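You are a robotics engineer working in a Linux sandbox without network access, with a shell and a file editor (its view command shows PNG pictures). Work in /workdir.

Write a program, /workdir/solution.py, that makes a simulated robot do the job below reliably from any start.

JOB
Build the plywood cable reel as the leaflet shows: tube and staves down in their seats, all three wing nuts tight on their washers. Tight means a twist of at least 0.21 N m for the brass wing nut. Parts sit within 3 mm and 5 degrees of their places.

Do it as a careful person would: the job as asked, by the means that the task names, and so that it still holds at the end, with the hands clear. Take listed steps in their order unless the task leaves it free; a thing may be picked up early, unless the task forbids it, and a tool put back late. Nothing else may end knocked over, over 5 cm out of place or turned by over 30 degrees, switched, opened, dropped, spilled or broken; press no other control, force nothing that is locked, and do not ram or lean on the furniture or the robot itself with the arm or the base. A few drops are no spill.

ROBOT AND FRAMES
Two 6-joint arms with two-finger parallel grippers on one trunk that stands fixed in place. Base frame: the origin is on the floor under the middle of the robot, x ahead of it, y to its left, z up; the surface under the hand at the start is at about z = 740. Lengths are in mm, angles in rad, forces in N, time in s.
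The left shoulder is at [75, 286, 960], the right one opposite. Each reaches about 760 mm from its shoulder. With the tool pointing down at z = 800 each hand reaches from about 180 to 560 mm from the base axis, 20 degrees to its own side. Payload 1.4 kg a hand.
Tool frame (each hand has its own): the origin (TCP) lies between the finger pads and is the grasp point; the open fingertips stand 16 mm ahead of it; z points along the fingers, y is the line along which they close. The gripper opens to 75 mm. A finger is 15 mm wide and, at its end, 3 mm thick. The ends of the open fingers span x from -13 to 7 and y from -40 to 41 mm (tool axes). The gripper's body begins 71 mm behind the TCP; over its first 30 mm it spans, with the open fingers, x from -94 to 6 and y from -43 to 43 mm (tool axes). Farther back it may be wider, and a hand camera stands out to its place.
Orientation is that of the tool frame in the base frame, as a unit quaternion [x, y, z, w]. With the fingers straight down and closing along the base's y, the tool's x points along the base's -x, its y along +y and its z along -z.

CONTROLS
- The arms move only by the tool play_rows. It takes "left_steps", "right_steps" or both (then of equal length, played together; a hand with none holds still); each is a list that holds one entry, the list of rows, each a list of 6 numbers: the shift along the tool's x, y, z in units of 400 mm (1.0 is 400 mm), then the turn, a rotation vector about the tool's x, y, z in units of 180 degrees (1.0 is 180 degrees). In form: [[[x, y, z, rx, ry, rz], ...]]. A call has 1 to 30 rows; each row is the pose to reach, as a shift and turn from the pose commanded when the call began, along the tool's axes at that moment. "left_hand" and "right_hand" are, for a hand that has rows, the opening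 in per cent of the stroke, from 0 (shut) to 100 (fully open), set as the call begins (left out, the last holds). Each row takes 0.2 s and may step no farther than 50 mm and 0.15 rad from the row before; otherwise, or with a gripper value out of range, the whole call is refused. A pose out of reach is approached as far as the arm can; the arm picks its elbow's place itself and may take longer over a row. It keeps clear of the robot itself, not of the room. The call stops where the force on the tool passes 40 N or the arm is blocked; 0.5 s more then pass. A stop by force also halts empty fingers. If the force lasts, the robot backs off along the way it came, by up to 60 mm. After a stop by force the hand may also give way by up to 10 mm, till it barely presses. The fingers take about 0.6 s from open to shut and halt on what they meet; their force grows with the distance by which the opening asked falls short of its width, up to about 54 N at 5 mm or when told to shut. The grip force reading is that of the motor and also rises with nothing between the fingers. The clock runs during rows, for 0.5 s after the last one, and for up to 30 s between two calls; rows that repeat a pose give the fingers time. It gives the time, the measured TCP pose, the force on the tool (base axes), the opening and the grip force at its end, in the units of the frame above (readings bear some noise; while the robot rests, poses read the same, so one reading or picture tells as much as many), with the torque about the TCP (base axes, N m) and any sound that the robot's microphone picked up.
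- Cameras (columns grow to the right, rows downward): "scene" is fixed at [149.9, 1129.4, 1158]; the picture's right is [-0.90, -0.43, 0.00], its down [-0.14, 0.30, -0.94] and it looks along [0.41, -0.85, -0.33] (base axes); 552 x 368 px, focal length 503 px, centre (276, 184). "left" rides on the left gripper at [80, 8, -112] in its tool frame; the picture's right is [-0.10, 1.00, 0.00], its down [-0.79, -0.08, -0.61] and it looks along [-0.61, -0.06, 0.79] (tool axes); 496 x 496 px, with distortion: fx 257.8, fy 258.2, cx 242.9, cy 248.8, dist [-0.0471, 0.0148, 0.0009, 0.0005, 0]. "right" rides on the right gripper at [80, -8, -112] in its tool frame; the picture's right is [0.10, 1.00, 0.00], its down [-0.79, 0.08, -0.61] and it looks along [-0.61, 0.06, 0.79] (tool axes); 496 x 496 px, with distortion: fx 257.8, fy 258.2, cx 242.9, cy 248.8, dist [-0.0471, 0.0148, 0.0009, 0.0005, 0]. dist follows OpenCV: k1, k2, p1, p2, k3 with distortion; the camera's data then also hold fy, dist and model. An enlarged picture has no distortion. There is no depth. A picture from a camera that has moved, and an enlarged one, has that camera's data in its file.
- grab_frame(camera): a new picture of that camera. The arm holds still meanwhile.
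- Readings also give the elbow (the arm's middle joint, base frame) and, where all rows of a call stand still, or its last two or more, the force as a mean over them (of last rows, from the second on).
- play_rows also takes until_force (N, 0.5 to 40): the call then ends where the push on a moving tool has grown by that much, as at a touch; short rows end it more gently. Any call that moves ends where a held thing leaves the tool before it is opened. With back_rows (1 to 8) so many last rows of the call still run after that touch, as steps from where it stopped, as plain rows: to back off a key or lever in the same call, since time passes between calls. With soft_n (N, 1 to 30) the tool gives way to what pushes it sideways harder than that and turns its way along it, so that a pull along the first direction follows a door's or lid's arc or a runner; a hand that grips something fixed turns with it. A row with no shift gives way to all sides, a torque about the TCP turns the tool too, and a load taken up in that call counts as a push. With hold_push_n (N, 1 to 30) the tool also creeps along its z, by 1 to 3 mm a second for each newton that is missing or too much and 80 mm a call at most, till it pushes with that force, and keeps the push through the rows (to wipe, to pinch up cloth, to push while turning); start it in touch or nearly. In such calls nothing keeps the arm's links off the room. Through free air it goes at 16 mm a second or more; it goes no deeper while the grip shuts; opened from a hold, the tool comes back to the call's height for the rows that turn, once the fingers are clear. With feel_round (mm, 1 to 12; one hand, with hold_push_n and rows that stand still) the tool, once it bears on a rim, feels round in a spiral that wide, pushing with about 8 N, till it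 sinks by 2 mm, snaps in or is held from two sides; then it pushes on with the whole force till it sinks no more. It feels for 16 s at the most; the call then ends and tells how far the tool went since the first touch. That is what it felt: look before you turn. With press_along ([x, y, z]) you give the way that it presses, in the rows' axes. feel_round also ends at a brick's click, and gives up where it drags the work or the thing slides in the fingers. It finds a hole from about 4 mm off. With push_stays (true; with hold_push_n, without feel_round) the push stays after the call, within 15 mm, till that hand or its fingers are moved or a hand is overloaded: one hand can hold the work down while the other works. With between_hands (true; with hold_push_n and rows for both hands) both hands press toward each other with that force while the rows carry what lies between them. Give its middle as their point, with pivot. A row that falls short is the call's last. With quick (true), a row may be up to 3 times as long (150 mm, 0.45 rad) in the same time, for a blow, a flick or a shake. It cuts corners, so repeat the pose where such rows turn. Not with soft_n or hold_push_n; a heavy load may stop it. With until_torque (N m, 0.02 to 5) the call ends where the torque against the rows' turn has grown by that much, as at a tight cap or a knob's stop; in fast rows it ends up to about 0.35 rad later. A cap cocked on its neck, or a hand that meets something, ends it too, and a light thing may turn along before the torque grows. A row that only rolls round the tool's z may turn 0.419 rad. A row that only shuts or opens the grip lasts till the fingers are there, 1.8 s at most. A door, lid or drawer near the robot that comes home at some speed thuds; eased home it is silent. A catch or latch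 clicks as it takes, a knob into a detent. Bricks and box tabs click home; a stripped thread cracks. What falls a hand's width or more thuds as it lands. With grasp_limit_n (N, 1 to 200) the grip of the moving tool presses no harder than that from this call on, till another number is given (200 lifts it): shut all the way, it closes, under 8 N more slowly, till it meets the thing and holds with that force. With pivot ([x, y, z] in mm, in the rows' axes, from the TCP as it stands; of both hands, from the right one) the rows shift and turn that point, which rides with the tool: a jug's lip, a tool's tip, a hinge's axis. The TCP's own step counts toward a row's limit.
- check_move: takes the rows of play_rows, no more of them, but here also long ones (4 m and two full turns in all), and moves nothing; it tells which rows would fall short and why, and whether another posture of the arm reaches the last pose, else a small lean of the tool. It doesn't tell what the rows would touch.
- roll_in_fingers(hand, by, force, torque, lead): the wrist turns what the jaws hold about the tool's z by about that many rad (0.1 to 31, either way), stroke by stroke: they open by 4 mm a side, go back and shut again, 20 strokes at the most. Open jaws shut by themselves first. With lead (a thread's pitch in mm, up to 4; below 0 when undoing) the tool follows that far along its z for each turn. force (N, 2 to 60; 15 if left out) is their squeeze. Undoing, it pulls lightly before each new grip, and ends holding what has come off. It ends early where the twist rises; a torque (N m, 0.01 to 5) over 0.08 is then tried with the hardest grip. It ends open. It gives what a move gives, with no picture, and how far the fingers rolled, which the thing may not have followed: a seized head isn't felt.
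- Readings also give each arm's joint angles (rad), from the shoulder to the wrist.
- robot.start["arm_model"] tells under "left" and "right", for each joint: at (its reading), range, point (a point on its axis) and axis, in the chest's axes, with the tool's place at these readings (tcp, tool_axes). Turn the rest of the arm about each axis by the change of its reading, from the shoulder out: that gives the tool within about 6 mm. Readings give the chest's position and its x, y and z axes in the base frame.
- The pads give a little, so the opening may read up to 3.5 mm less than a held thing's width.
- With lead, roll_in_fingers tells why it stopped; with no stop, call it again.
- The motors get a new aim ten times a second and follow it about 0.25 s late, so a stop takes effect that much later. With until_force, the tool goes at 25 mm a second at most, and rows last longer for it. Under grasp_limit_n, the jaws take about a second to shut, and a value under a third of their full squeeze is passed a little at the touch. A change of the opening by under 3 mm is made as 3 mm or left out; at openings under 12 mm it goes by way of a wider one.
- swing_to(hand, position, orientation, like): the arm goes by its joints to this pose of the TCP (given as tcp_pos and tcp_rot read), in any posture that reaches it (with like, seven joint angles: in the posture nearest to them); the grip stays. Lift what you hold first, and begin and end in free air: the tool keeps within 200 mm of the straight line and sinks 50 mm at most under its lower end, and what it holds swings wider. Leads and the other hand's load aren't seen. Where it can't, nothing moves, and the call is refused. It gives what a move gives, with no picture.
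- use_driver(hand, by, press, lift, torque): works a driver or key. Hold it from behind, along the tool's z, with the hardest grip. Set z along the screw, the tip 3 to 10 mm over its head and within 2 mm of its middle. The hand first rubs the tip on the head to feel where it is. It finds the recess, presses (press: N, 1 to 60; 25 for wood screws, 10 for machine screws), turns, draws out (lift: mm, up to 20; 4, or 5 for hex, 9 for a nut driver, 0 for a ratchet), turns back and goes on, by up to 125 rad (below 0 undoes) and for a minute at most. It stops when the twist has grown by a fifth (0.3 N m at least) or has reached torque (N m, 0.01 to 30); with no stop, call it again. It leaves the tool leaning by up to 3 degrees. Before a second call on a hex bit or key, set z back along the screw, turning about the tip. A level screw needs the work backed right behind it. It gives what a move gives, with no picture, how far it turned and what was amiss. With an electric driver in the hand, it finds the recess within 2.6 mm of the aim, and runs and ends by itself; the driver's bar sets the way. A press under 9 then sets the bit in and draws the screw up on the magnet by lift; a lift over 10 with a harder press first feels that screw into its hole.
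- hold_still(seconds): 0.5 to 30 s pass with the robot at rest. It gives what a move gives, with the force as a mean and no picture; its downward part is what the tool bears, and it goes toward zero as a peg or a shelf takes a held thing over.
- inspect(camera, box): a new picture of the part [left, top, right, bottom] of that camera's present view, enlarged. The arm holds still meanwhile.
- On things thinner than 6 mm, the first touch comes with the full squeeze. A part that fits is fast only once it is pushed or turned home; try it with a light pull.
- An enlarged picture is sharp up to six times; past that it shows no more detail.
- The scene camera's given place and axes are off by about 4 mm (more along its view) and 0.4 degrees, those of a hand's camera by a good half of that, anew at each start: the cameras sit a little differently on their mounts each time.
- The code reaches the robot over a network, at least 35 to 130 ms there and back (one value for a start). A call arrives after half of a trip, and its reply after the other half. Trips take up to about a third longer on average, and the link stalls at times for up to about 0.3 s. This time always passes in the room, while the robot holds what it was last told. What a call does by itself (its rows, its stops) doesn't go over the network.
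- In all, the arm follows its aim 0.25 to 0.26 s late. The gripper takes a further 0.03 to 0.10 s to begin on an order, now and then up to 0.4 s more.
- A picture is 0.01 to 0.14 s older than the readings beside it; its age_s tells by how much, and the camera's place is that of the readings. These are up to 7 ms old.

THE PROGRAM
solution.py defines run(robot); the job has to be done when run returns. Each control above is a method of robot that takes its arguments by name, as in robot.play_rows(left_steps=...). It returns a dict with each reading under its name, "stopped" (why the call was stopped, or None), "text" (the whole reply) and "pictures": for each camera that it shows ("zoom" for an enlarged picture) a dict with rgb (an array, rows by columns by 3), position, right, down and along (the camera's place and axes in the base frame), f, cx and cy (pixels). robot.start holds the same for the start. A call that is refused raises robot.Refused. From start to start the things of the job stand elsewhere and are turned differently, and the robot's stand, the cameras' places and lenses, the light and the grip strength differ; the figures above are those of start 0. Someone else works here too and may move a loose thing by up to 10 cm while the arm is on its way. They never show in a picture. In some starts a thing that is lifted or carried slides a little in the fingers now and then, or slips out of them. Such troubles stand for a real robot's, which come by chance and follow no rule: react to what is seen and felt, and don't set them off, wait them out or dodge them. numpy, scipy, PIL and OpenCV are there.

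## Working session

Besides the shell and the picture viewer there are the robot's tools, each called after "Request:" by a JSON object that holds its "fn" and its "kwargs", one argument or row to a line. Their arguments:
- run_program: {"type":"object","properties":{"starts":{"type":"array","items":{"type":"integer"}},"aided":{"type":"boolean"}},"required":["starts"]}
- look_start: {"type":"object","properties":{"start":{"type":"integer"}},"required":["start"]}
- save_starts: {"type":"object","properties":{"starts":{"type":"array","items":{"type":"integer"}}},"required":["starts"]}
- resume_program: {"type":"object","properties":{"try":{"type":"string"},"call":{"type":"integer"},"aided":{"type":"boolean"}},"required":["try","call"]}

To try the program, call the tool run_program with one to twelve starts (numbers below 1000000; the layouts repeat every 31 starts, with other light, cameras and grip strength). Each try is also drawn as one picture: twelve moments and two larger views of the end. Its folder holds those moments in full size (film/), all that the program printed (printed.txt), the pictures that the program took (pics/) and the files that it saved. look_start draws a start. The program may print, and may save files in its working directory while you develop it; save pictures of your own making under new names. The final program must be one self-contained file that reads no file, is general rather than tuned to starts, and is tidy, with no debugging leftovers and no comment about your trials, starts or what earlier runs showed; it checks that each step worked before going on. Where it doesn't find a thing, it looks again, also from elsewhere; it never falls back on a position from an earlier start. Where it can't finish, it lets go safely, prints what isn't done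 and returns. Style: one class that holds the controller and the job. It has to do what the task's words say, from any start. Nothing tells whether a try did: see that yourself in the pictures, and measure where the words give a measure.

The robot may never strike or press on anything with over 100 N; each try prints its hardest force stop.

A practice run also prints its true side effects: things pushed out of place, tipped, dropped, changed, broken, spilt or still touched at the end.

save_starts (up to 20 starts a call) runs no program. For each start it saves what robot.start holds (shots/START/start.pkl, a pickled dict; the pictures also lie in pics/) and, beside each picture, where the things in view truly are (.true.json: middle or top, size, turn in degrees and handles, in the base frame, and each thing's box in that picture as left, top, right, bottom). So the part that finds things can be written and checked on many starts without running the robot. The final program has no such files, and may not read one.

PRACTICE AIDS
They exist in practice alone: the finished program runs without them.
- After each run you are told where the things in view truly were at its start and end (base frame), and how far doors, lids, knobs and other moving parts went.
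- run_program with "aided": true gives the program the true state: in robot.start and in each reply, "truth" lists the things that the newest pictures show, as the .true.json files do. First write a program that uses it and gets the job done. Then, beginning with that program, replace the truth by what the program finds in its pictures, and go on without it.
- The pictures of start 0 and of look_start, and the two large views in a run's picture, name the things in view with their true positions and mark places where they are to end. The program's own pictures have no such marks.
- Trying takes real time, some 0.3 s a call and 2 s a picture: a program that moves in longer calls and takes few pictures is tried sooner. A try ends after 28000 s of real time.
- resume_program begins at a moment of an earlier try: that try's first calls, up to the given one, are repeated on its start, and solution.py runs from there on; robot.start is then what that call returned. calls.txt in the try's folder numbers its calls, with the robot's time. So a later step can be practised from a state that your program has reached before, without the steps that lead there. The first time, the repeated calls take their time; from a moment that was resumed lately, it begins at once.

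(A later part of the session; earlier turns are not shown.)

```bash
cd /workdir; cat src/h_handle.py
```

```text
    # ------------------------------------------------------------ handling

    def touch_down(self, hand, goal, allowed, via=(), clearance=0.0):
        """Lowers the tool onto a pose at which it, or what it holds, meets a surface; it is aimed some clearance higher."""
        above = self.poised(hand, goal, clearance)
        self.glide(hand, [*via, self.poised(hand, above)])
        self.settle(hand, above, allowed, tries=5)
        self.lower(hand, (self.pose(hand) - goal)[2, 3] + 7)

    def withdraw(self, hand):
        """Leaves a tight place by the way that led into it."""
        arm = self.arms[hand]
        way, arm.way_out = arm.way_out, []
        if way and joint_slack(self.solve(hand, np.array(way))).min() > -0.02:
            self.glide(hand, way, free=False)
        elif way:
            self.lower(hand, min(-5, (self.pose(hand) - way[-1])[2, 3]))

    def expect(self, hand, name):
        """Makes sure that a loose thing is about where it is thought to be."""
        if self.look(hand, [name])[name] is False:
            self.things[name].lost = True
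            self.things[name].absent.append(self.centre(name))
            raise Trouble(f"the {name} is not where it was")

    def grasp(self, hand, name, grasp):
        """Shuts the jaws on a thing. Gives False, without touching it, where it turns out to lie otherwise than planned."""
        arm, thing, planned = self.arms[hand], self.things[name], self.lying(name)
        self.travel(hand, self.approach(name, planned, grasp.pose)[0], grasp.opening)
        self.expect(hand, name)
        change = untwist(invert(planned @ grasp.pose) @ self.lying(name) @ grasp.pose)
        if self.board_pushed(hand, name) or norm(change[:3]) > 12 or norm(change[3:]) > 0.2:
            return False
        hover, near, goal = self.approach(name, self.lying(name), grasp.pose)
        arm.way_out, arm.clear = [near, hover], grasp.opening
        if thing.kind == "top":
            self.glide(hand, [near])
            self.look(hand, [name])
            near, goal = self.approach(name, self.pose(name), grasp.pose)[1:]
            self.glide(hand, [goal], step=4)
            self.settle(hand, goal, (1.5, 1.5, 0.04, 0.04), FINGERTIP * UP)
        elif grasp.floor:
            for via in ([near], [], []):
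                self.touch_down(hand, goal, (1.2, None, 0.02, 0.04), via, RIB * (thing.kind == "washer"))
                if grasp.width is None:
                    break
                self.expect(hand, name)
                goal = self.lying(name) @ grasp.pose
                if abs(spot(invert(self.pose(hand)) @ goal, FINGERTIP * UP)[0]) < 2.3:
                    break
                self.note_step(name, "regrasp", spot(invert(self.pose(hand)) @ goal, FINGERTIP * UP))  # dev
            if thing.kind == "washer" and len(thing.failed) < 4 and (self.pose(hand) - goal)[2, 3] > 5:
                raise Trouble(f"a finger stands on something beside the {name}")
        else:
            self.glide(hand, [near, goal])
            self.settle(hand, goal, (1.5, 4, 0.03, 0.04), tries=4)
            self.look(hand, [name])
        self.set_jaws(hand, grasp.shut, NUT_GRIP if thing.kind == "nut" else FULL_GRIP)
        thing.grasp, thing.hand, thing.taken_at, thing.taken_from = grasp, hand, self.pose(hand), self.pose(name)
        if not self.grips_well(hand, grasp):
            self.set_jaws(hand, grasp.opening)
            raise Trouble(f"the jaws missed the {name}")
        return True

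    def holds(self, hand, grasp):
        """Whether anything keeps the jaws from where they were sent."""
        return abs(self.arms[hand].opening - grasp.shut) > (3.0 if grasp.shut else 1.0)

    def grips_well(self, hand, grasp):
        return self.holds(hand, grasp) and (grasp.width is None or abs(self.arms[hand].opening - grasp.width) < 5.5)

    def pick(self, move, name):
        hand, grasp, thing = move.hand, move.grasp, self.things[name]
        thing.failed.append(move.index)
        if self.grasp(hand, name, grasp):
            self.reparent(name, hand)
            self.arms[hand].held = name
            if grasp.width is None or not np.allclose(grasp.pose @ grasp.held, EYE):
                self.anchor(name, hand, grasp.held, self.finger_spread(name, 3, 1, 0.03, 0.1))
            self.loosen(name, self.finger_spread(name, 1.5 if thing.kind == "top" else 0.5, 1.2, 0.025, 0.04))
            self.withdraw(hand)
            self.check_hold(hand)
        thing.failed.pop()

    def check_hold(self, hand):
        """Makes sure that the hand still has its thing, and sees how it sits in the fingers."""
        name = self.arms[hand].held
        grasp = self.things[name].grasp
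        if not self.holds(hand, grasp):
            raise Trouble(f"the {name} has left the fingers")
        if not self.grips_well(hand, grasp):
            raise Trouble(f"the {name} has shifted in the fingers")
        if grasp.width is not None and self.look(hand, [name])[name] is False:
            slack = self.slack(name) + self.finger_spread(name, 8, 0.5, 0.03, 0.3)
            if self.observe(self.shoot(hand, self.surroundings(name)), name, slack) is False:
                print(f"the {name} doesn't look right in the fingers")

    def let_go(self, hand, parent=None):
        """Opens the jaws on a thing that is borne by something else now, and withdraws."""
        arm = self.arms[hand]
        name, grasp = arm.held, invert(self.nodes[arm.held].pose)
        self.reparent(name, parent)
        arm.held = None
        arm.way_out = self.approach(name, self.pose(name), grasp)[1::-1]
        self.release(hand, self.things[name].grasp.opening)
        self.withdraw(hand)

    def leave(self, hand, pose, doubt):
        """Lets go of a thing that should come to rest at a pose; out of a rough grasp it may fall any way."""
        name = self.arms[hand].held
        thing = self.things[name]
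        self.let_go(hand)
        self.anchor(name, None, pose, self.room_spread(name, pose, doubt, 0.7, 0.01, doubt / thing.shape.radius))
        thing.lost = thing.grasp.width is None

    def put(self, move, name):
        """Sets the held thing down on a free spot."""
        hand = move.hand
        self.travel(hand, self.approach(name, move.place, invert(self.nodes[name].pose))[0])
        self.check_hold(hand)
        hover, near, goal = self.approach(name, move.place, invert(self.nodes[name].pose))
        self.arms[hand].way_out = [near, hover]
        self.touch_down(hand, goal, (3, None, 0.025, 0.06), [near])
        self.leave(hand, shift(*(self.pose(name) - move.place)[:2, 3]) @ move.result, 2)

    def put_back(self, hand):
        """Returns the held thing to where it was picked up."""
        arm = self.arms[hand]
        thing = self.things[arm.held]
        hover, near, goal = (shift(z=height) @ thing.taken_at for height in (HOVER, 0.4 * HOVER, 0))
        self.travel(hand, hover)
        arm.way_out = [near, hover]
        self.touch_down(hand, goal, (3, None, 0.05, 0.1), [near])
        self.leave(hand, thing.taken_from, 4)

    def search(self, name):
        """Pictures a thing's last place from more and more sides, then the whole table. Yields the pictures and their reach."""
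        near = self.centre(name)
        close_by = np.r_[near[:2], self.floor_under(name, near)] + polar(75, HEADINGS)
        offsets = {hand: near[:2] - self.nodes[hand + " base"].pose[:2, 3] for hand in SIDE if not self.arms[hand].held}
        hands = sorted(offsets, key=lambda hand: norm(offsets[hand]))
        views = [self.shoot(hand) for hand in SIDE if hand not in hands]
        for hand, side in [(hands[0], 0.2), (hands[0], -0.2), (hands[-1], 0.0)]:
            distance, heading = norm(offsets[hand]), np.arctan2(offsets[hand][1], offsets[hand][0]) + side
            radius = np.clip(distance - 110, 240, 440)
            tool = pointing(polar(radius, heading, 25), heading, (radius - 240) / 450, 2 * side)
            self.travel(hand, self.nodes[hand + " base"].pose @ tool, 75)
            views.append(self.shoot(hand))
            self.board_pushed(hand, name)
            if self.things[name].shape.radius < 30:
                views.append(self.shoot(hand, close_by))
            if side <= 0:
                yield views, 140
        for hand in SIDE:
            self.park(hand)
        yield views + self.survey_pictures(), np.inf

    def locate(self, name, hidden=()):
        """Searches for a thing that is not where it was. Some other things may be left out of account."""
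        thing, near = self.things[name], self.centre(name)
        thing.lost = True
        for views, reach in self.search(name):
            if kind_of(name) == "nut" and self.cover() == "top" and self.find_on_rod(views, name):
                return
            for other in hidden:
                self.things[other].lost = True
            least = (0.65 if reach < np.inf else 0.55) - 0.1 * min(thing.vain_searches, 2)
            found = self.find(views, name, self.stances(name, True), near[:2], reach, least)
            for other in hidden:
                self.things[other].lost = False
            if found:
                return
        thing.vain_searches += 1
        raise Trouble(f"the {name} is nowhere to be seen")

    def note_seat(self, name, seat):
        """Notes that a part which got away has fallen into a seat."""
        thing = self.things[name]
        thing.seat = invert(self.pose("reel")) @ seat
        thing.hand = min(SIDE, key=lambda hand: norm((seat - self.nodes[hand + " base"].pose)[:2, 3]))

    def find_on_rod(self, views, name):
        """Looks whether a nut has fallen onto a free rod."""
        for seat in self.seats(name)[::len(HEADINGS)]:
            quality, pose = self.try_place(views, name, shift(z=5) @ seat, 1.0, 2.5, 0.02)
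            if quality > 0.33:
                rod = self.nearest_rod(seat)
                self.register(name, invert(self.pose(rod)) @ pose, np.ones(6), rod)
                height, angle = self.nut_state(name, rod)
                self.anchor(name, rod, shift(z=np.clip(height, NUT_HOME, -4)) @ turn("z", angle), [0.3, 0.3, 2, 0.01, 0.01, 0.3])
                self.note_seat(name, seat)
                return True
        return False

    def find_in_seat(self, name):
        seats, pose = self.seats(name), self.pose(name)
        seats = seats[norm(spot(seats, self.things[name].shape.centre) - self.centre(name)) < 4]
        if len(seats) and pose[2, 2] > 0.9:
            self.note_seat(name, seats[(seats[:, :3, 0] @ pose[:3, 0]).argmax()])

    def nearest_rod(self, pose):
        return min((f"rod {k}" for k in range(3)), key=lambda rod: norm((self.pose(rod) - pose)[:2, 3]))

    def locate_reel(self):
        """Searches for the reel by the flange that shows, and keeps all that is mounted on it in place."""
        shape, before, cover = self.shapes["reel"], self.pose("reel"), self.pose(self.cover())
        self.register("flange", cover, np.ones(6))
        try:
            self.locate("flange", [name for name in self.others(None) if self.rides(name, "reel")])
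        finally:
            del self.things["flange"]
        poses = self.pose("flange") @ turn("z", THIRDS) @ invert(cover) @ before
        pose = standing(shape, poses[(poses[:, :2, 0] @ before[:2, 0]).argmax()], shape.rests[0], TABLE)
        self.anchor("reel", None, pose, self.room_spread("reel", pose, 2, 0.5, 0.002, 0.02))
        self.things["reel"].lost = False
        self.stationed = norm((pose - before)[:2, 3]) < 20

    def rides(self, name, carrier):
        return name == carrier or name in self.nodes and self.rides(self.nodes[name].parent, carrier)

    def recover(self):
        """After trouble: notes what has left the fingers, and gets the hands out of tight places."""
        for hand, arm in self.arms.items():
            if arm.held and not self.holds(hand, self.things[arm.held].grasp):
                name, arm.held = arm.held, None
                self.reparent(name, None)
                self.things[name].lost = True
            try:
                if arm.way_out and not arm.held:
                    self.release(hand, arm.clear)
                self.withdraw(hand)
            except MISHAPS as trouble:
                print(trouble)

    def bring(self, name, to_seat=True):
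        """Brings a part to its seat, or just out of the reel's way, by as many picks and puts as that takes."""
        thing, troubles, balks, aside = self.things[name], 0, 0, False
        for _ in range(30):
            sought = thing.lost
            try:
                if balks > 1 and self.nodes[name].parent in SIDE:
                    balks = 0
                    self.put_back(thing.hand)
                if to_seat and not self.stationed and self.nodes[name].parent not in SIDE:
                    self.station_reel()
                if thing.lost:
                    self.locate(name)
                    if to_seat and thing.kind != "nut":
                        self.find_in_seat(name)
                if thing.checked or aside:
                    return
                if thing.seat is not None:
                    (self.tighten if thing.kind == "nut" else self.check_seat)(thing.hand, name)
                    continue
                move = self.next_move(name, self.seats(name) if to_seat else None)
                if self.nodes[name].parent != move.hand:
                    self.pick(move, name)
                elif move.last and to_seat:
                    self.mount(move, name)
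                else:
                    self.put(move, name)
                    aside = move.last
            except MISHAPS as trouble:
                print(trouble)
                troubles += 3 if sought and thing.lost else 1
                self.recover()
                if self.nodes[name].parent in SIDE:
                    thing.balks.append(thing.hand)
                    balks += 1
                if troubles > 8:
                    break
        if self.nodes[name].parent in SIDE:
            self.put_back(thing.hand)
        raise Trouble(f"the {name} could not be brought to its place")

    # ------------------------------------------------------------ mounting

    def cover(self):
        """The flange that shows from above."""
        return "reel" if self.things["top"].seat is None else "top"

    def sight(self, hand, name, guide, seat, whole=False, aside=False):
        """Observes the held part together with what it is to go onto; aside, from the scene camera too."""
        shape = self.things[name].shape
        foot = shape.outline[shape.outline[:, 2] < shape.low[2] + 25]
        points = np.vstack([carry(self.pose(name), foot), carry(self.pose(guide) @ seat, foot)])
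        if whole:
            points = np.vstack([points, carry(self.pose("reel"), self.shapes["reel"].outline)])
        names = [other for other in self.others(name) if self.nodes[other].parent == "reel"
                 and (whole or self.things[other].kind in ("rod", "hub", "top"))]
        names = [self.cover()] + [other for other in names if other != self.cover()] + [name]
        seen = self.look(hand, names, points)
        if seen[name] is False:
            self.check_hold(hand)
        if aside and seen[self.cover()] is not False:
            self.look("scene", names, points)
        return seen

    def aim(self, hand, name, guide, seat, miss):
        """Poises the held part over the point where it meets its guide. Gives the point of the tool that it leads with."""
        seating, shape = SEATINGS[self.things[name].kind], self.things[name].shape
        level, tilt, yaw = seating.aim
        for count in range(3):
            self.sight(hand, name, guide, seat, aside=count < 2)
            goal = self.pose(guide) @ seat @ shift(*miss[:2], seating.guide) @ turn("z", miss[2]) @ invert(self.nodes[name].pose)
            focus = spot(self.nodes[name].pose, np.r_[shape.centre[:2], shape.low[2]])
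            loose = 1 + 0.25 * count
            if not self.settle(hand, goal, (level * loose, None, tilt * loose, yaw * loose), focus, 5):
                break
        return focus

    def height_over(self, name, guide, seat):
        shape = self.things[name].shape
        return (spot(self.pose(name), shape.centre) - spot(self.pose(guide) @ seat, shape.centre))[2]

    def mount(self, move, name):
        """Puts the held part into its seat and lets go of it; a nut is started on its thread."""
        hand, thing, arm = move.hand, self.things[name], self.arms[move.hand]
        seating, guide = SEATINGS[thing.kind], self.nearest_rod(move.place) if thing.kind in ("washer", "nut") else "reel"
        seat = invert(self.pose(guide)) @ move.place

        def entry():
            return [pose @ invert(self.nodes[name].pose) for pose in self.entry(name, self.pose(guide) @ seat)]

        self.travel(hand, entry()[0])
        self.check_hold(hand)
        if self.sight(hand, name, guide, seat, whole=True)[self.cover()] is False:
            self.locate_reel()
            raise Trouble("the reel was not where it had been")
        arm.way_out = entry()[1::-1]
        meeting = self.pose(guide) @ seat @ shift(z=seating.guide) @ invert(self.nodes[name].pose)
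        self.glide(hand, [entry()[1], self.poised(hand, meeting)])
        for attempt in range(5):
            focus = self.aim(hand, name, guide, seat, self.rng.normal(size=3) * [0.7, 0.7, 0.008] * (attempt > 1))
            self.lower(hand, self.height_over(name, guide, seat) - seating.guide + (6 if thing.kind == "nut" else 11), focus)
            sunk = seating.guide - self.height_over(name, guide, seat)
            if sunk < 4.5 and thing.kind != "nut":
                self.loosen(name, self.finger_spread(name, max(0.3, -sunk / 2), 0.1, 0.01, 0.02))
                self.sight(hand, name, guide, seat, aside=True)
                self.note_step(name, "touched", sunk)  # dev
                sunk = seating.guide - self.height_over(name, guide, seat)
            self.note_step(name, "lowered", sunk)  # dev
            if sunk > 2.5 if thing.kind != "nut" else sunk > 1 and self.start_thread(hand, name, guide, focus):
                break
            self.lower(hand, -POISE - max(0, sunk), focus)
        else:
            raise Trouble(f"the {name} doesn't go in")
        if thing.kind != "nut":
            self.glide(hand, [entry()[-1]], step=3, free=False, press=3 + 9.81 * thing.shape.mass, focus=focus)
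            self.note_step(name, "pressed", self.height_over(name, guide, seat))  # dev
            if thing.kind in ("tube", "stave") and self.height_over(name, guide, seat) > 2.7:
                raise Trouble(f"the {name} sticks above its seat")
        thing.seat = invert(self.pose("reel")) @ self.pose(guide) @ seat
        if thing.kind == "nut":
            self.reparent(name, guide)
            arm.held = None
        else:
            self.let_go(hand, "reel")

    def check_seat(self, hand, name):
        """Looks whether a part is down in its seat; if not, it counts as loose again."""
        thing = self.things[name]
        self.anchor(name, "reel", thing.seat, self.room_spread(name, thing.seat, 0.8, 1.5, 0.012, 0.012))
        doubt = self.room_spread(name, self.pose(name), 3, 4, 0.05, 0.04)
        frame = "reel" if name == "top" else self.cover()
        seen = False
        for points in (carry(self.pose(frame), self.things[frame].shape.outline), None):
            view = self.shoot(hand, self.surroundings(name) if points is None else points)
            for other in self.others(name):
                if other == frame or self.things[other].kind in ("rod", "hub") and self.nodes[other].parent == "reel":
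                    self.observe(view, other, self.slack(other))
            seen = self.observe(view, name, doubt) or seen
        moves = carry(self.nodes[name].pose, thing.shape.outline) - carry(thing.seat, thing.shape.outline)
        self.note_step(name, "seated", seen, untwist(invert(thing.seat) @ self.nodes[name].pose) * [1, 1, 1, 57, 57, 57], moves[:, 2].max())  # dev
        if not seen or moves[:, 2].max() > 2.5 or norm(moves.mean(0)) > 2.8:
            self.reparent(name, None)
            thing.seat, thing.lost = None, not seen
            raise Trouble(f"the {name} is not down in its seat")
        thing.checked = True
```

```bash
cd /workdir; cat src/e_look.py
```

```text
    # ------------------------------------------------------------ looking

    def shoot(self, camera, points=None):
        """Takes a picture; with points of the room, an enlarged one of just these."""
        if points is None:
            picture = self.robot.grab_frame(camera=camera)["pictures"][camera]
        else:
            lens = self.lenses[camera]
            pixels = np.clip(project(lens, carry(invert(self.pose(camera + " camera")), points)), 0, lens.size)
            low, high = pixels.min(0) - 12, pixels.max(0) + 12
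            half = lens.size / 2 * np.clip(((high - low) / lens.size).max(), 1 / 5, 1)
            middle = np.clip((low + high) / 2, half, lens.size - half)
            frame = [int(x) for x in (*(middle - half), *(middle + half))]
            picture = self.robot.inspect(camera=camera, box=frame)["pictures"]["zoom"]
        view = make_view(camera, picture)
        if camera in SIDE:
            arm, stated = self.arms[camera], invert(self.arms[camera].base) @ stated_pose(picture)
            arm.pictures += 1
            arm.mount = arm.mount @ twist(untwist(invert(arm_frames(arm.q)[6] @ arm.mount) @ stated) / arm.pictures)
            self.note_joints(camera, arm_joints(stated @ invert(arm.mount)))
        view.joints = {hand: (arm.q, arm.way.copy()) for hand, arm in self.arms.items()}
        self.orient(view)
        view.hidden = self.robot_mask(view)
        if points is None:
            self.whites[camera] = self.table_colour(view)
        view.white = self.whites[camera]
        view.hidden |= blacked_out(view)
        return view

    def orient(self, view):
        view.pose, slope = self.linearised(view.camera + " camera")
        view.up, view.spread = view.pose[2, :3], slope @ self.covariance @ slope.T

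    def revisit(self, views):
        """Yields earlier pictures, each with the estimate set to the posture in which it was taken."""
        present = {hand: (arm.q, arm.way) for hand, arm in self.arms.items()}

        def assume(joints):
            for hand, (q, way) in joints.items():
                self.set_joints(hand, q)
                self.arms[hand].way = way.copy()

        try:
            for view in views:
                assume(view.joints)
                self.orient(view)
                yield view
        finally:
            assume(present)

    def robot_mask(self, view):
        mask = np.zeros(view.size[::-1], np.uint8)
        for hand, arm in self.arms.items():
            tool = invert(view.pose) @ self.pose(hand)
            for piece in gripper_pieces(arm.opening):
                corners = carry(tool, piece)
                if corners[:, 2].max() > 10:
                    cv2.fillConvexPoly(mask, cv2.convexHull(np.clip(project(view, corners), -3e4, 3e4).astype(np.int32)), 1)
            if hand != view.camera:
                balls = self.arm_balls(hand, arm.q[None], arm.opening)[0]
                balls = balls[balls[:, 3] > 8.9]
                for place, radius in zip(carry(invert(view.pose), balls[:, :3]), balls[:, 3]):
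                    if place[2] > radius:
                        cv2.circle(mask, project(view, place).astype(int).tolist(), int(radius * view.f / place[2]), 1, -1)
        grow = 2 * int(np.clip(view.f / (90 if view.camera in SIDE else 500), 3, 16)) + 1
        return cv2.dilate(mask, np.ones((grow, grow), np.uint8)) > 0

    def table_colour(self, view):
        """The colour of the bare table, which the camera's cast and brightness are judged by. It is as grey as the gripper."""
        x, y = np.meshgrid(np.arange(320, 760, 10.0), np.arange(-450, 700, 10.0))
        places = np.c_[x.ravel(), y.ravel(), np.full(x.size, TABLE)]
        row, column, shown = pixel_at(view, project(view, carry(invert(view.pose), places)))
        if shown.sum() < 50:
            return self.whites.get(view.camera, np.median(view.smooth, axis=(0, 1)))
        colours = view.smooth[row[shown], column[shown]]
        tints = colours / np.median(np.vstack([view.smooth[view.hidden], colours]), axis=0)
        grey = colours[np.ptp(tints, axis=1) < 0.3 * tints.max(1)]
        return np.median(grey if len(grey) > 30 else colours, axis=0)

    def visible_edges(self, view, name, shape, pose):
        """The edges of the shape, at a pose in the camera's frame, that nothing known hides."""
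        edges = shape.edges[facing(shape.edges, invert(pose)[:3, 3]) & distinct(view, shape.edges, pose)]
        edges = edges[pixel_at(view, project(view, carry(pose, edges[:, 0])))[2]]
        blockers = [(shape, pose)] + [(self.things[other].shape, invert(view.pose) @ self.pose(other))
                                      for other in self.others(name) if other != "ribs"]
        for blocker, where in blockers:
            starts = carry(invert(where) @ pose, edges[:, 0] + 0.25 * (edges[:, 2] + edges[:, 3]))
            edges = edges[unblocked(starts, invert(where)[:3, 3], blocker)]
        return edges

    def measure(self, view, name, shape, pose, spread):
        """Fits the shape near a pose in the camera's frame. Gives None where too little of it is in sight."""
        edges = self.visible_edges(view, name, shape, pose)
        if len(edges) < 12:
            return None
        scale = view.f / norm(spot(pose, shape.centre))
        lever = np.c_[np.ones((1, 3)), np.full((1, 3), shape.radius * 0.7)]
        about = adjoint(shift(*-shape.centre))
        doubt = np.sqrt(np.linalg.eigvalsh(lever.T * (about @ spread @ about.T) * lever).max())
        estimate = np.zeros(6)
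        if doubt * scale > 2.5 and doubt > 0.7:
            sample = shape.edges if np.trace(spread[3:, 3:]) > 0.2 ** 2 else edges
            sample = sample[self.rng.permutation(len(sample))[:260]]
            in_sight = match(view, shape, sample, pose[None], 1.0)[1][0] + 1e-9

            def score(twists, tolerance):
                value, share = match(view, shape, sample, pose @ twist(twists), tolerance)
                return value * np.minimum(1, 1.1 * share / in_sight)

            estimate = anneal(score, shape, spread, max(0.5, 1.5 / scale), self.rng)[0]
            edges = self.visible_edges(view, name, shape, pose @ twist(estimate))
            if len(edges) < 12:
                return SimpleNamespace(quality=0.0, surprise=0.0, edges=edges, good=np.zeros(len(edges), bool), pose=pose)
        estimate, information, good = fit_edges(view, shape, edges, pose, spread, estimate, np.clip(2 * doubt * scale, 3, 7))
        fitted = pose @ twist(estimate)
        quality = good.mean() * np.clip(0.3 + 1.4 * colour_share(view, shape, fitted, edges), 0, 1)
        return SimpleNamespace(pose=fitted, information=information, edges=edges, good=good, quality=quality,
                               surprise=estimate @ np.linalg.solve(spread, estimate))

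    def observe(self, view, name, slack=None):
        """Corrects the estimate by what the picture shows of a thing, allowing for the covariance slack if need be.

        Gives True where the thing is seen, False where it should be and is not, None where it is hidden.
        """
        shape, frame = self.things[name].shape, view.camera + " camera"
        self.orient(view)
        pose, slope = self.relative(name, frame)
        spread = slope @ self.covariance @ slope.T + np.diag(PICTURE_NOISE ** 2)
        fit, extra = self.measure(view, name, shape, pose, spread), 0.0
        if fit is None:
            return None
        doubtful = fit.quality < (0.5 if kind_of(name) == "rod" else 0.8) or fit.surprise > 20
        if slack is not None and doubtful and not sliver(view, fit):
            wider = self.measure(view, name, shape, pose, spread + slack)
            if wider and (wider.quality > fit.quality + 0.08 or fit.surprise > 30):
                fit, extra = wider, slack
        self.note_fit(view, name, fit)  # dev
        if fit.quality < 0.5 or fit.surprise > 45:
            return None if len(fit.edges) < 30 else False
        self.loosen(name, extra)
        self.absorb(name, frame, fit.pose, fit.information)
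        return True

    def slack(self, name):
        """How far a thing may have gone from its estimate unnoticed: in the fingers, in its seat, or lying loose."""
        thing, pose = self.things[name], self.pose(name)
        if self.nodes[name].parent in SIDE:
            return self.finger_spread(name, 3, 1, 0.04, 0.12) + np.diag(np.eye(6)[5]) * 0.3 ** 2 * (thing.kind == "nut")
        if thing.kind == "rod":
            return self.room_spread(name, pose, 0.9, 0.3, 0.005, 0.001)
        if thing.seat is not None:
            return self.room_spread(name, pose, 0.6, 0.5, 0.005, 0.8 if thing.kind == "nut" else 0.01)
        if thing.kind == "nut":
            return self.room_spread(name, pose, 5, 1, 0.12, 0.4)
        featureless = thing.shape.period == 0 and looks_round(thing.shape, pose)
        return self.room_spread(name, pose, 5, 0.3, 0.004, 0.002 if featureless else 8 / thing.shape.radius)

    def follow_slide(self, view, name):
        """Notes how far a long thing has slid down in the fingers, which only its ends show."""
        shape, pose, drops = self.things[name].shape, self.pose(name), np.arange(-3, 30.0)
        ends = shape.edges[np.abs(shape.edges[:, 1] @ pose[2, :3]) < 0.5]
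        scores, shares = match(view, shape, ends, invert(view.pose) @ shift(z=-drops) @ pose, 1.0)
        best = scores.argmax()
        if scores[best] > scores[np.abs(drops) < 3].max() + 0.2 and shares[best] > 0.1:
            print(f"the {name} has slid in the fingers")
            self.nodes[name].pose = invert(self.pose(view.camera)) @ shift(z=-drops[best]) @ pose
            self.loosen(name, self.room_spread(name, pose, 1, 1.5, 0.02, 0.02))

    def surroundings(self, name):
        outline = carry(self.pose(name), self.things[name].shape.outline)
        return np.vstack([outline + step for step in 12 * np.r_[np.eye(3), -np.eye(3)]])

    def look(self, camera, names, points=None):
        """Observes things in a picture of some points, by default of the first thing. Gives what was seen of each."""
        view = self.shoot(camera, self.surroundings(names[0]) if points is None else points)
        for name in names:
            if self.nodes[name].parent == camera and kind_of(name) in ("tube", "stave"):
                self.follow_slide(view, name)
        return {name: self.observe(view, name, self.slack(name) if camera in SIDE else None) for name in names}

    def room_spread(self, name, pose, level, height, tilt, yaw):
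        """The covariance of a thing at a pose whose centre may be off by these deviations in the room's axes."""
        shape = self.shapes[kind_of(name)]
        A = adjoint(invert(pose) @ shift(*spot(pose, shape.centre)))
        return A @ np.diag(np.square([level, level, height, tilt, tilt, yaw])) @ A.T

    def finger_spread(self, name, slide, across, cant, pivot):
        """The covariance of a held thing that may have moved along and across the pads, and turned between them."""
        pose, shape = self.nodes[name].pose, self.things[name].shape
        small = shape.radius < 30
        A = adjoint(invert(pose) @ shift(*spot(pose, shape.centre) * small))
        return A @ np.diag(np.square([slide, across, slide, cant, pivot * (1 + small), cant])) @ A.T

    def register(self, name, pose, spread, parent=None):
        kind = kind_of(name)
        thing = self.things.setdefault(name, SimpleNamespace(
            kind=kind, shape=self.shapes[kind], hand="left", failed=[], balks=[], absent=[], vain_searches=0))
        thing.lost, thing.seat, thing.checked = False, None, False
        self.anchor(name, parent, pose, spread)

    # ------------------------------------------------------------ finding things

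    def others(self, name):
        return [other for other, thing in self.things.items() if other != name and not thing.lost]

    def explained(self, view, name, floor):
        """The pixels that other known things cover, as far as they stand out over a floor."""
        mask = np.zeros(view.size[::-1], np.uint8)
        for other in self.others(name):
            shape = self.things[other].shape
            if shape.colour is not None:
                for part in shape.parts:
                    places = carry(self.pose(other), part)
                    corners = carry(invert(view.pose), places)
                    if corners[:, 2].min() > 10 and (floor < TABLE + 50 or places[:, 2].max() > floor + 5):
                        cv2.fillConvexPoly(mask, cv2.convexHull(np.rint(project(view, corners)).astype(np.int32)), 1)
        return cv2.dilate(mask, np.ones((5, 5), np.uint8)) > 0

    def plausible(self, name, pose):
        """Whether a thing at a pose would be over the table, not in mid-air, and neither inside another nor the same as one."""
        shape = self.shapes[kind_of(name)]
        inside, outline = carry(pose, shape.inside), carry(pose, shape.outline)
        borne = kind_of(name) == "flange" or outline[:, 2].min() < TABLE + REST_HEIGHT + 12
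        for other in self.others(name):
            distance, frame = self.things[other].shape.distance, invert(self.pose(other))
            apart = 0.65 * min(shape.radius, 20) if self.things[other].seat is None else 22
            if (np.mean(distance(carry(frame, inside + 3 * UP * (shape.radius < 30))) < 0.5) > 0.25
                    or kind_of(other) == kind_of(name) and norm(self.centre(other) - inside.mean(0)) < apart):
                return False
            borne = borne or distance(carry(frame, outline)).min() < 6
        return borne and self.inland[map_cells(inside.mean(0))] > 0

    def vote(self, views, name, points, colour, doubt, floor=TABLE):
        """The share of the pictures that show a colour at points of the room; one where they are covered counts as doubt."""
        votes, voters = np.zeros(points.size // 3, np.float32), np.full(points.size // 3, 0.3, np.float32)
        for view in views:
            row, column, shown = pixel_at(view, project(view, carry(invert(view.pose), points.reshape(-1, 3))))
            covered = self.explained(view, name, floor)[row, column]
            votes += shown * ~covered * colour_maps(view)[colour, row, column]
            voters += shown * np.where(covered, doubt, 1.0)
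        return (votes / voters).reshape(points.shape[:-1])

    def likely_places(self, views, name, rest, floor, near=None, reach=np.inf):
        """Poses on a level surface at which the pictures agree on the colour and outline of a thing, best first."""
        shape = self.shapes[kind_of(name)]
        xs, ys = MAP_AXES
        if near is not None:
            xs, ys = (axis[np.abs(axis - middle) < reach + shape.radius] for axis, middle in zip((xs, ys), near))
        if min(len(xs), len(ys)) < 3:
            return []
        grid = np.stack(np.meshgrid(xs, ys, indexing="ij"), -1)
        inside, around = (carry(rest, points) for points in (shape.inside, shape.around))
        heights = np.unique(np.round(inside[:, 2] / 30), return_inverse=True)[1]
        levels = np.array([inside[heights == i, 2].mean() for i in range(heights.max() + 1)])
        around = around[np.abs(around[:, 2, None] - levels).min(1) < 6]
        points = np.array([np.dstack([grid, np.full(grid.shape[:2], floor + level)]) for level in levels])
        layers, size = self.vote(views, name, points, shape.colour, 0.3, floor) ** 1.5, int(shape.radius / 4) + 6
        yaws = np.arange(0, 2 * PI, PI / 12) if shape.radius > 30 and not looks_round(shape, rest) else np.zeros(1)
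        scores = np.zeros((len(yaws),) + grid.shape[:2])
        for i, yaw in enumerate(yaws):
            kernels = np.zeros((len(levels), 2 * size + 1, 2 * size + 1), np.float32)
            for points, weight in ((inside, 1.0), (around, -0.6)):
                cells = np.rint(carry(turn("z", yaw), points)[:, :2] / 4).astype(int) + size
                np.add.at(kernels, (np.abs(points[:, 2, None] - levels).argmin(1), *cells.T), weight / max(1, len(points)))
            scores[i] = sum(cv2.filter2D(a, -1, k, borderType=cv2.BORDER_REPLICATE) for a, k in zip(layers, kernels))
        best = ndimage.gaussian_filter(scores.max(0), 0.7) * (self.inland[map_cells(grid)] > 0)
        if floor > TABLE + 50 and kind_of(name) != "flange":
            best *= norm(grid - self.centre("reel")[:2]) < 140
        peaks = np.argwhere((best == ndimage.maximum_filter(best, max(5, int(shape.radius / 10)))) & (best > 0.03))
        if not len(peaks):
            return []
        peaks = peaks[np.argsort(-best[tuple(peaks.T)])[:40]]
        poses = np.array([shift(*grid[i, j], floor) @ turn("z", yaws[scores[:, i, j].argmax()]) @ rest for i, j in peaks])
        fits, shares = np.array([match(view, shape, shape.edges[::3], invert(view.pose) @ poses, 2 + shape.radius / 20)
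                                 for view in views]).transpose(1, 0, 2)
        merits = best[tuple(peaks.T)] * ((fits * shares).sum(0) / (shares.sum(0) + 0.5)) ** 2
        return [pose for pose in poses[np.argsort(-merits)] if self.plausible(name, pose)]

    def best_views(self, views, name, pose, count):
        """The pictures that show most of a thing at a pose."""
        shape = self.shapes[kind_of(name)]
        merits = []
        for view in views:
            seen = invert(view.pose) @ pose
            share = len(self.visible_edges(view, name, shape, seen)) / max(1, facing(shape.edges, invert(seen)[:3, 3]).sum())
            steep = 0.4 + abs(unit(view.pose[:3, 3] - pose[:3, 3])[2])
            merits.append(share ** 2 * steep * view.f / norm(spot(seen, shape.centre)) * (share > 0.25))
        return [views[i] for i in np.argsort(merits)[::-1][:count] if merits[i] > 0.1 * max(merits)]

    def try_place(self, views, name, pose, level, height, tilt, yaw=None):
        """Fits a thing near a pose, by default at any turn, to the pictures that show it best. Gives quality and pose."""
        shape = self.shapes[kind_of(name)]
        views = self.best_views(views, name, pose, 3)
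        round_about = looks_round(shape, pose)
        yaw = 0.002 if round_about else yaw or (0.3 if shape.radius > 30 else 1.8)
        sample = shape.edges[self.rng.permutation(len(shape.edges))[:300]]
        trust = 1.0 if any(norm((view.pose - views[0].pose)[:3, 3]) > 20 for view in views) else 0.78
        best = 0.0, pose

        def spread(view, pose, *deviations):
            A = adjoint(invert(pose) @ view.pose)
            return self.room_spread(name, pose, *deviations) + A @ view.spread @ A.T

        for first in views[:2]:
            seen = invert(first.pose) @ pose
            finest = max(0.5, 1.5 * norm(seen[:3, 3]) / first.f)

            def score(twists, tolerance):
                value, share = match(first, shape, sample, seen @ twist(twists), tolerance)
                return value * np.minimum(1, 3 * share)

            seen = seen @ twist(anneal(score, shape, spread(first, pose, level, height, tilt, yaw), finest, self.rng, 300)[0])
            if round_about and shape.period:
                turned = seen @ turn("z", np.arange(0, shape.period, 0.025))
                seen = turned[match(first, shape, shape.edges, turned, 1.5 * finest)[0].argmax()]
            found, qualities = first.pose @ seen, []
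            for view in sorted(views, key=lambda view: view is not first):
                fit = self.measure(view, name, shape, invert(view.pose) @ found,
                                   spread(view, found, 2.5, max(1.5, height / 2), max(0.015, tilt / 3), 0.04))
                qualities.append(fit.quality * (0.5 if sliver(view, fit, 0.25 * (shape.radius < 30)) else 1) if fit else 0.0)
                if view is first and fit:
                    found = view.pose @ fit.pose
            quality = float(np.mean(qualities) + np.median(qualities)) / 2 * trust
            best = max(best, (quality, found), key=lambda result: result[0])
            if best[0] > 0.75:
                break
        return best

    def floor_under(self, name, place):
        """The height of the known surface next below a place."""
        heights = np.arange(TABLE, place[2] + 4, 0.5)
        points = np.c_[np.tile(place[:2], (len(heights), 1)), heights]
        solid = np.zeros(len(heights), bool)
        for other in self.others(name):
            if self.things[other].kind in ("board", "reel", "top", "hub") or other == "ribs" and kind_of(name) == "washer":
                solid |= self.things[other].shape.distance(carry(invert(self.pose(other)), points)) < 0.3
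        return heights[solid].max(initial=TABLE)

    def rested(self, name, pose):
        """The pose raised or lowered a little, so that the thing just rests on the table or on what is known to be there."""
        poses = shift(z=np.arange(-8, 8.1, 0.5)) @ pose
        points = carry(poses, self.shapes[kind_of(name)].outline)
        gaps = [self.things[other].shape.distance(carry(invert(self.pose(other)), points)) for other in self.others(name)]
        free = np.min([points[..., 2] - TABLE, *gaps], (0, 2)) > -0.5
        return poses[free.argmax()] if free.any() and not free[0] else pose

    def best_place(self, views, name, stances, near, reach):
        """The pose that best explains the pictures, among some stances (rest, height of the floor, looseness of its tilt)."""
        shape, absent = self.shapes[kind_of(name)], self.things[name].absent if name in self.things else []
        best, results = SimpleNamespace(quality=0.0), []

        def consider(guess, rest, floor, level, tilt, yaw=None):
            nonlocal best
            height = 1.0 + min(60 * tilt, shape.radius / 8)
            quality, pose = self.try_place(views, name, guess, level, height, tilt, yaw)
            quality -= 0.15 * sum(norm(spot(pose, shape.centre) - place) < 15 for place in absent)
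            if self.plausible(name, pose):
                results.append(SimpleNamespace(quality=quality, pose=pose, rest=rest, floor=floor, tilt=tilt, height=height))
                best = results[-1] if quality > best.quality + 0.04 else best

        for rest, floor, tilt in stances:
            for guess in self.likely_places(views, name, rest, floor, near, reach)[:4]:
                consider(guess, rest, floor, 4 + shape.radius / 15, tilt)
                if best.quality > 0.75:
                    break
            if best.quality > 0.8:
                break
        if near is not None and kind_of(name) != "flange":
            for result in sorted(results, key=lambda result: -result.quality)[:3]:
                if best.quality < 0.75 and result.quality > 0.25:
                    consider(result.pose, result.rest, result.floor, 3, 0.2, 0.3)
        return best

    def find(self, views, name, stances, near=None, reach=np.inf, least=0.55):
        """Searches the pictures for a thing, within some reach of a place if one is given, and takes it into the estimate."""
        shape, best = self.shapes[kind_of(name)], self.best_place(views, name, stances, near, reach)
        self.note_find(name, best)  # dev
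        if best.quality < least:
            return False
        if shape.radius < 30 and "board" in self.things:
            best.floor = self.floor_under(name, np.r_[spot(best.pose, shape.centre)[:2], best.floor + 3])
        pose = best.pose if best.tilt > 0.05 else standing(shape, best.pose, best.rest, best.floor)
        if best.tilt > 0.05 and kind_of(name) in ("tube", "stave", "hub"):
            pose, best.height = self.rested(name, pose), 2.5
        misses = len(self.things[name].absent) if name in self.things else 0
        self.register(name, pose, self.room_spread(name, pose, 12, best.height / 2 + 7 * (misses % 2), best.tilt, 0.08))
        for view in self.revisit(self.best_views(views, name, pose, 9)):
            self.observe(view, name)
        for view in self.revisit(views):
            self.orient(view)
        return True

    def map_table(self, views):
        """Notes where the table is, also close behind what hides it, and where the top flange's rest may stand on it."""
        cells = np.stack(np.meshgrid(*MAP_AXES, [TABLE], indexing="ij"), -1)[:, :, 0]
        under = {name: thing.shape.distance(carry(invert(self.pose(name)), cells + (self.centre(name)[2] - TABLE) * UP))
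                 for name, thing in self.things.items() if not thing.lost}
        covered = [distance < (50 if kind_of(name) == "stave" else 14) for name, distance in under.items()]
        table = (self.vote(views, None, cells, BARE, 0.0) > 0.45) | np.any(covered, 0)
        wood = np.minimum(*(self.vote(views, None, cells + height * UP, WOOD, 0.1) for height in (15, 24))) > 0.4
        wood = ndimage.binary_opening(wood & (under["top"] < 130)) | (norm((cells - self.centre("top"))[..., :2]) < 120)
        table = ndimage.binary_fill_holes(ndimage.binary_closing(table | wood, iterations=3))
        table = ndimage.binary_opening(table, iterations=4)
        self.inland = ndimage.distance_transform_edt(np.pad(table, 1))[1:-1, 1:-1] * MAP_STEP
        self.off_rest, self.off_back = (
            (ndimage.distance_transform_edt(~area) - ndimage.distance_transform_edt(area)) * MAP_STEP
            for area in (wood, ~table & (cells[..., 0] > 620) & (np.abs(cells[..., 1] - 150) < 600)))

    def place_board(self):
        """The washers lie in a row on ribs, on the far half of their board."""
        places = np.array([self.centre(name) for name in self.others(None) if kind_of(name) == "washer"])
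        if len(places) < 2:
            return
        middle = (places.max(0) + places.min(0)) / 2
        row = places[places[:, 1].argmax()] - places[places[:, 1].argmin()]
        pose = shift(*middle[:2], TABLE) @ turn("z", np.arctan2(-row[0], row[1])) @ shift(-35)
        self.register("board", pose, self.room_spread("board", pose, 1, 0.5, 0.002, 0.01))
        self.register("ribs", EYE, np.full(6, 1e-3), "board")

    def board_pushed(self, hand, name):
        """Where a small thing lies on or near the board, looks whether that has moved, and moves its other load along."""
        if ("board" not in self.things or self.things[name].shape.radius > 30
                or norm(self.centre(name) - self.centre("board")) > 115):
            return False
        shape, before, ribs = self.shapes["ribbed board"], self.pose("board"), self.shapes["ribs"].outline
        view = self.shoot(hand, self.surroundings("board"))
        spread = self.room_spread("board", before, 10, 1, 0.004, 0.08)
        fits = [self.measure(view, "board", shape, invert(view.pose) @ before, factor * spread) for factor in (0.1, 1, 2)]
        fit = max(filter(None, fits), key=lambda fit: fit.quality, default=None)
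        if fit is None or fit.quality < 0.5:
            self.note_step("board", "unseen", fit and fit.quality)  # dev
            return False
        after = standing(shape, view.pose @ fit.pose, shape.rests[0], TABLE)
        self.note_step("board", fit.quality, spot(invert(before) @ after, ribs.mean(0)) - ribs.mean(0), norm(carry(after, ribs) - carry(before, ribs)).max())  # dev
        if norm(carry(after, ribs) - carry(before, ribs)).max() < 5:
            return False
        print("the board has been pushed")
        load = [other for other in self.others(name) if kind_of(other) in ("washer", "nut")
                and self.nodes[other].parent is None and TABLE + 4 < self.floor_under(other, self.centre(other)) < TABLE + 20]
        for other in ["board", *load]:
            self.nodes[other].pose = after @ invert(before) @ self.nodes[other].pose
            self.loosen(other, self.room_spread(other, self.pose(other), 2, 0, 0, 0))
        return True
```

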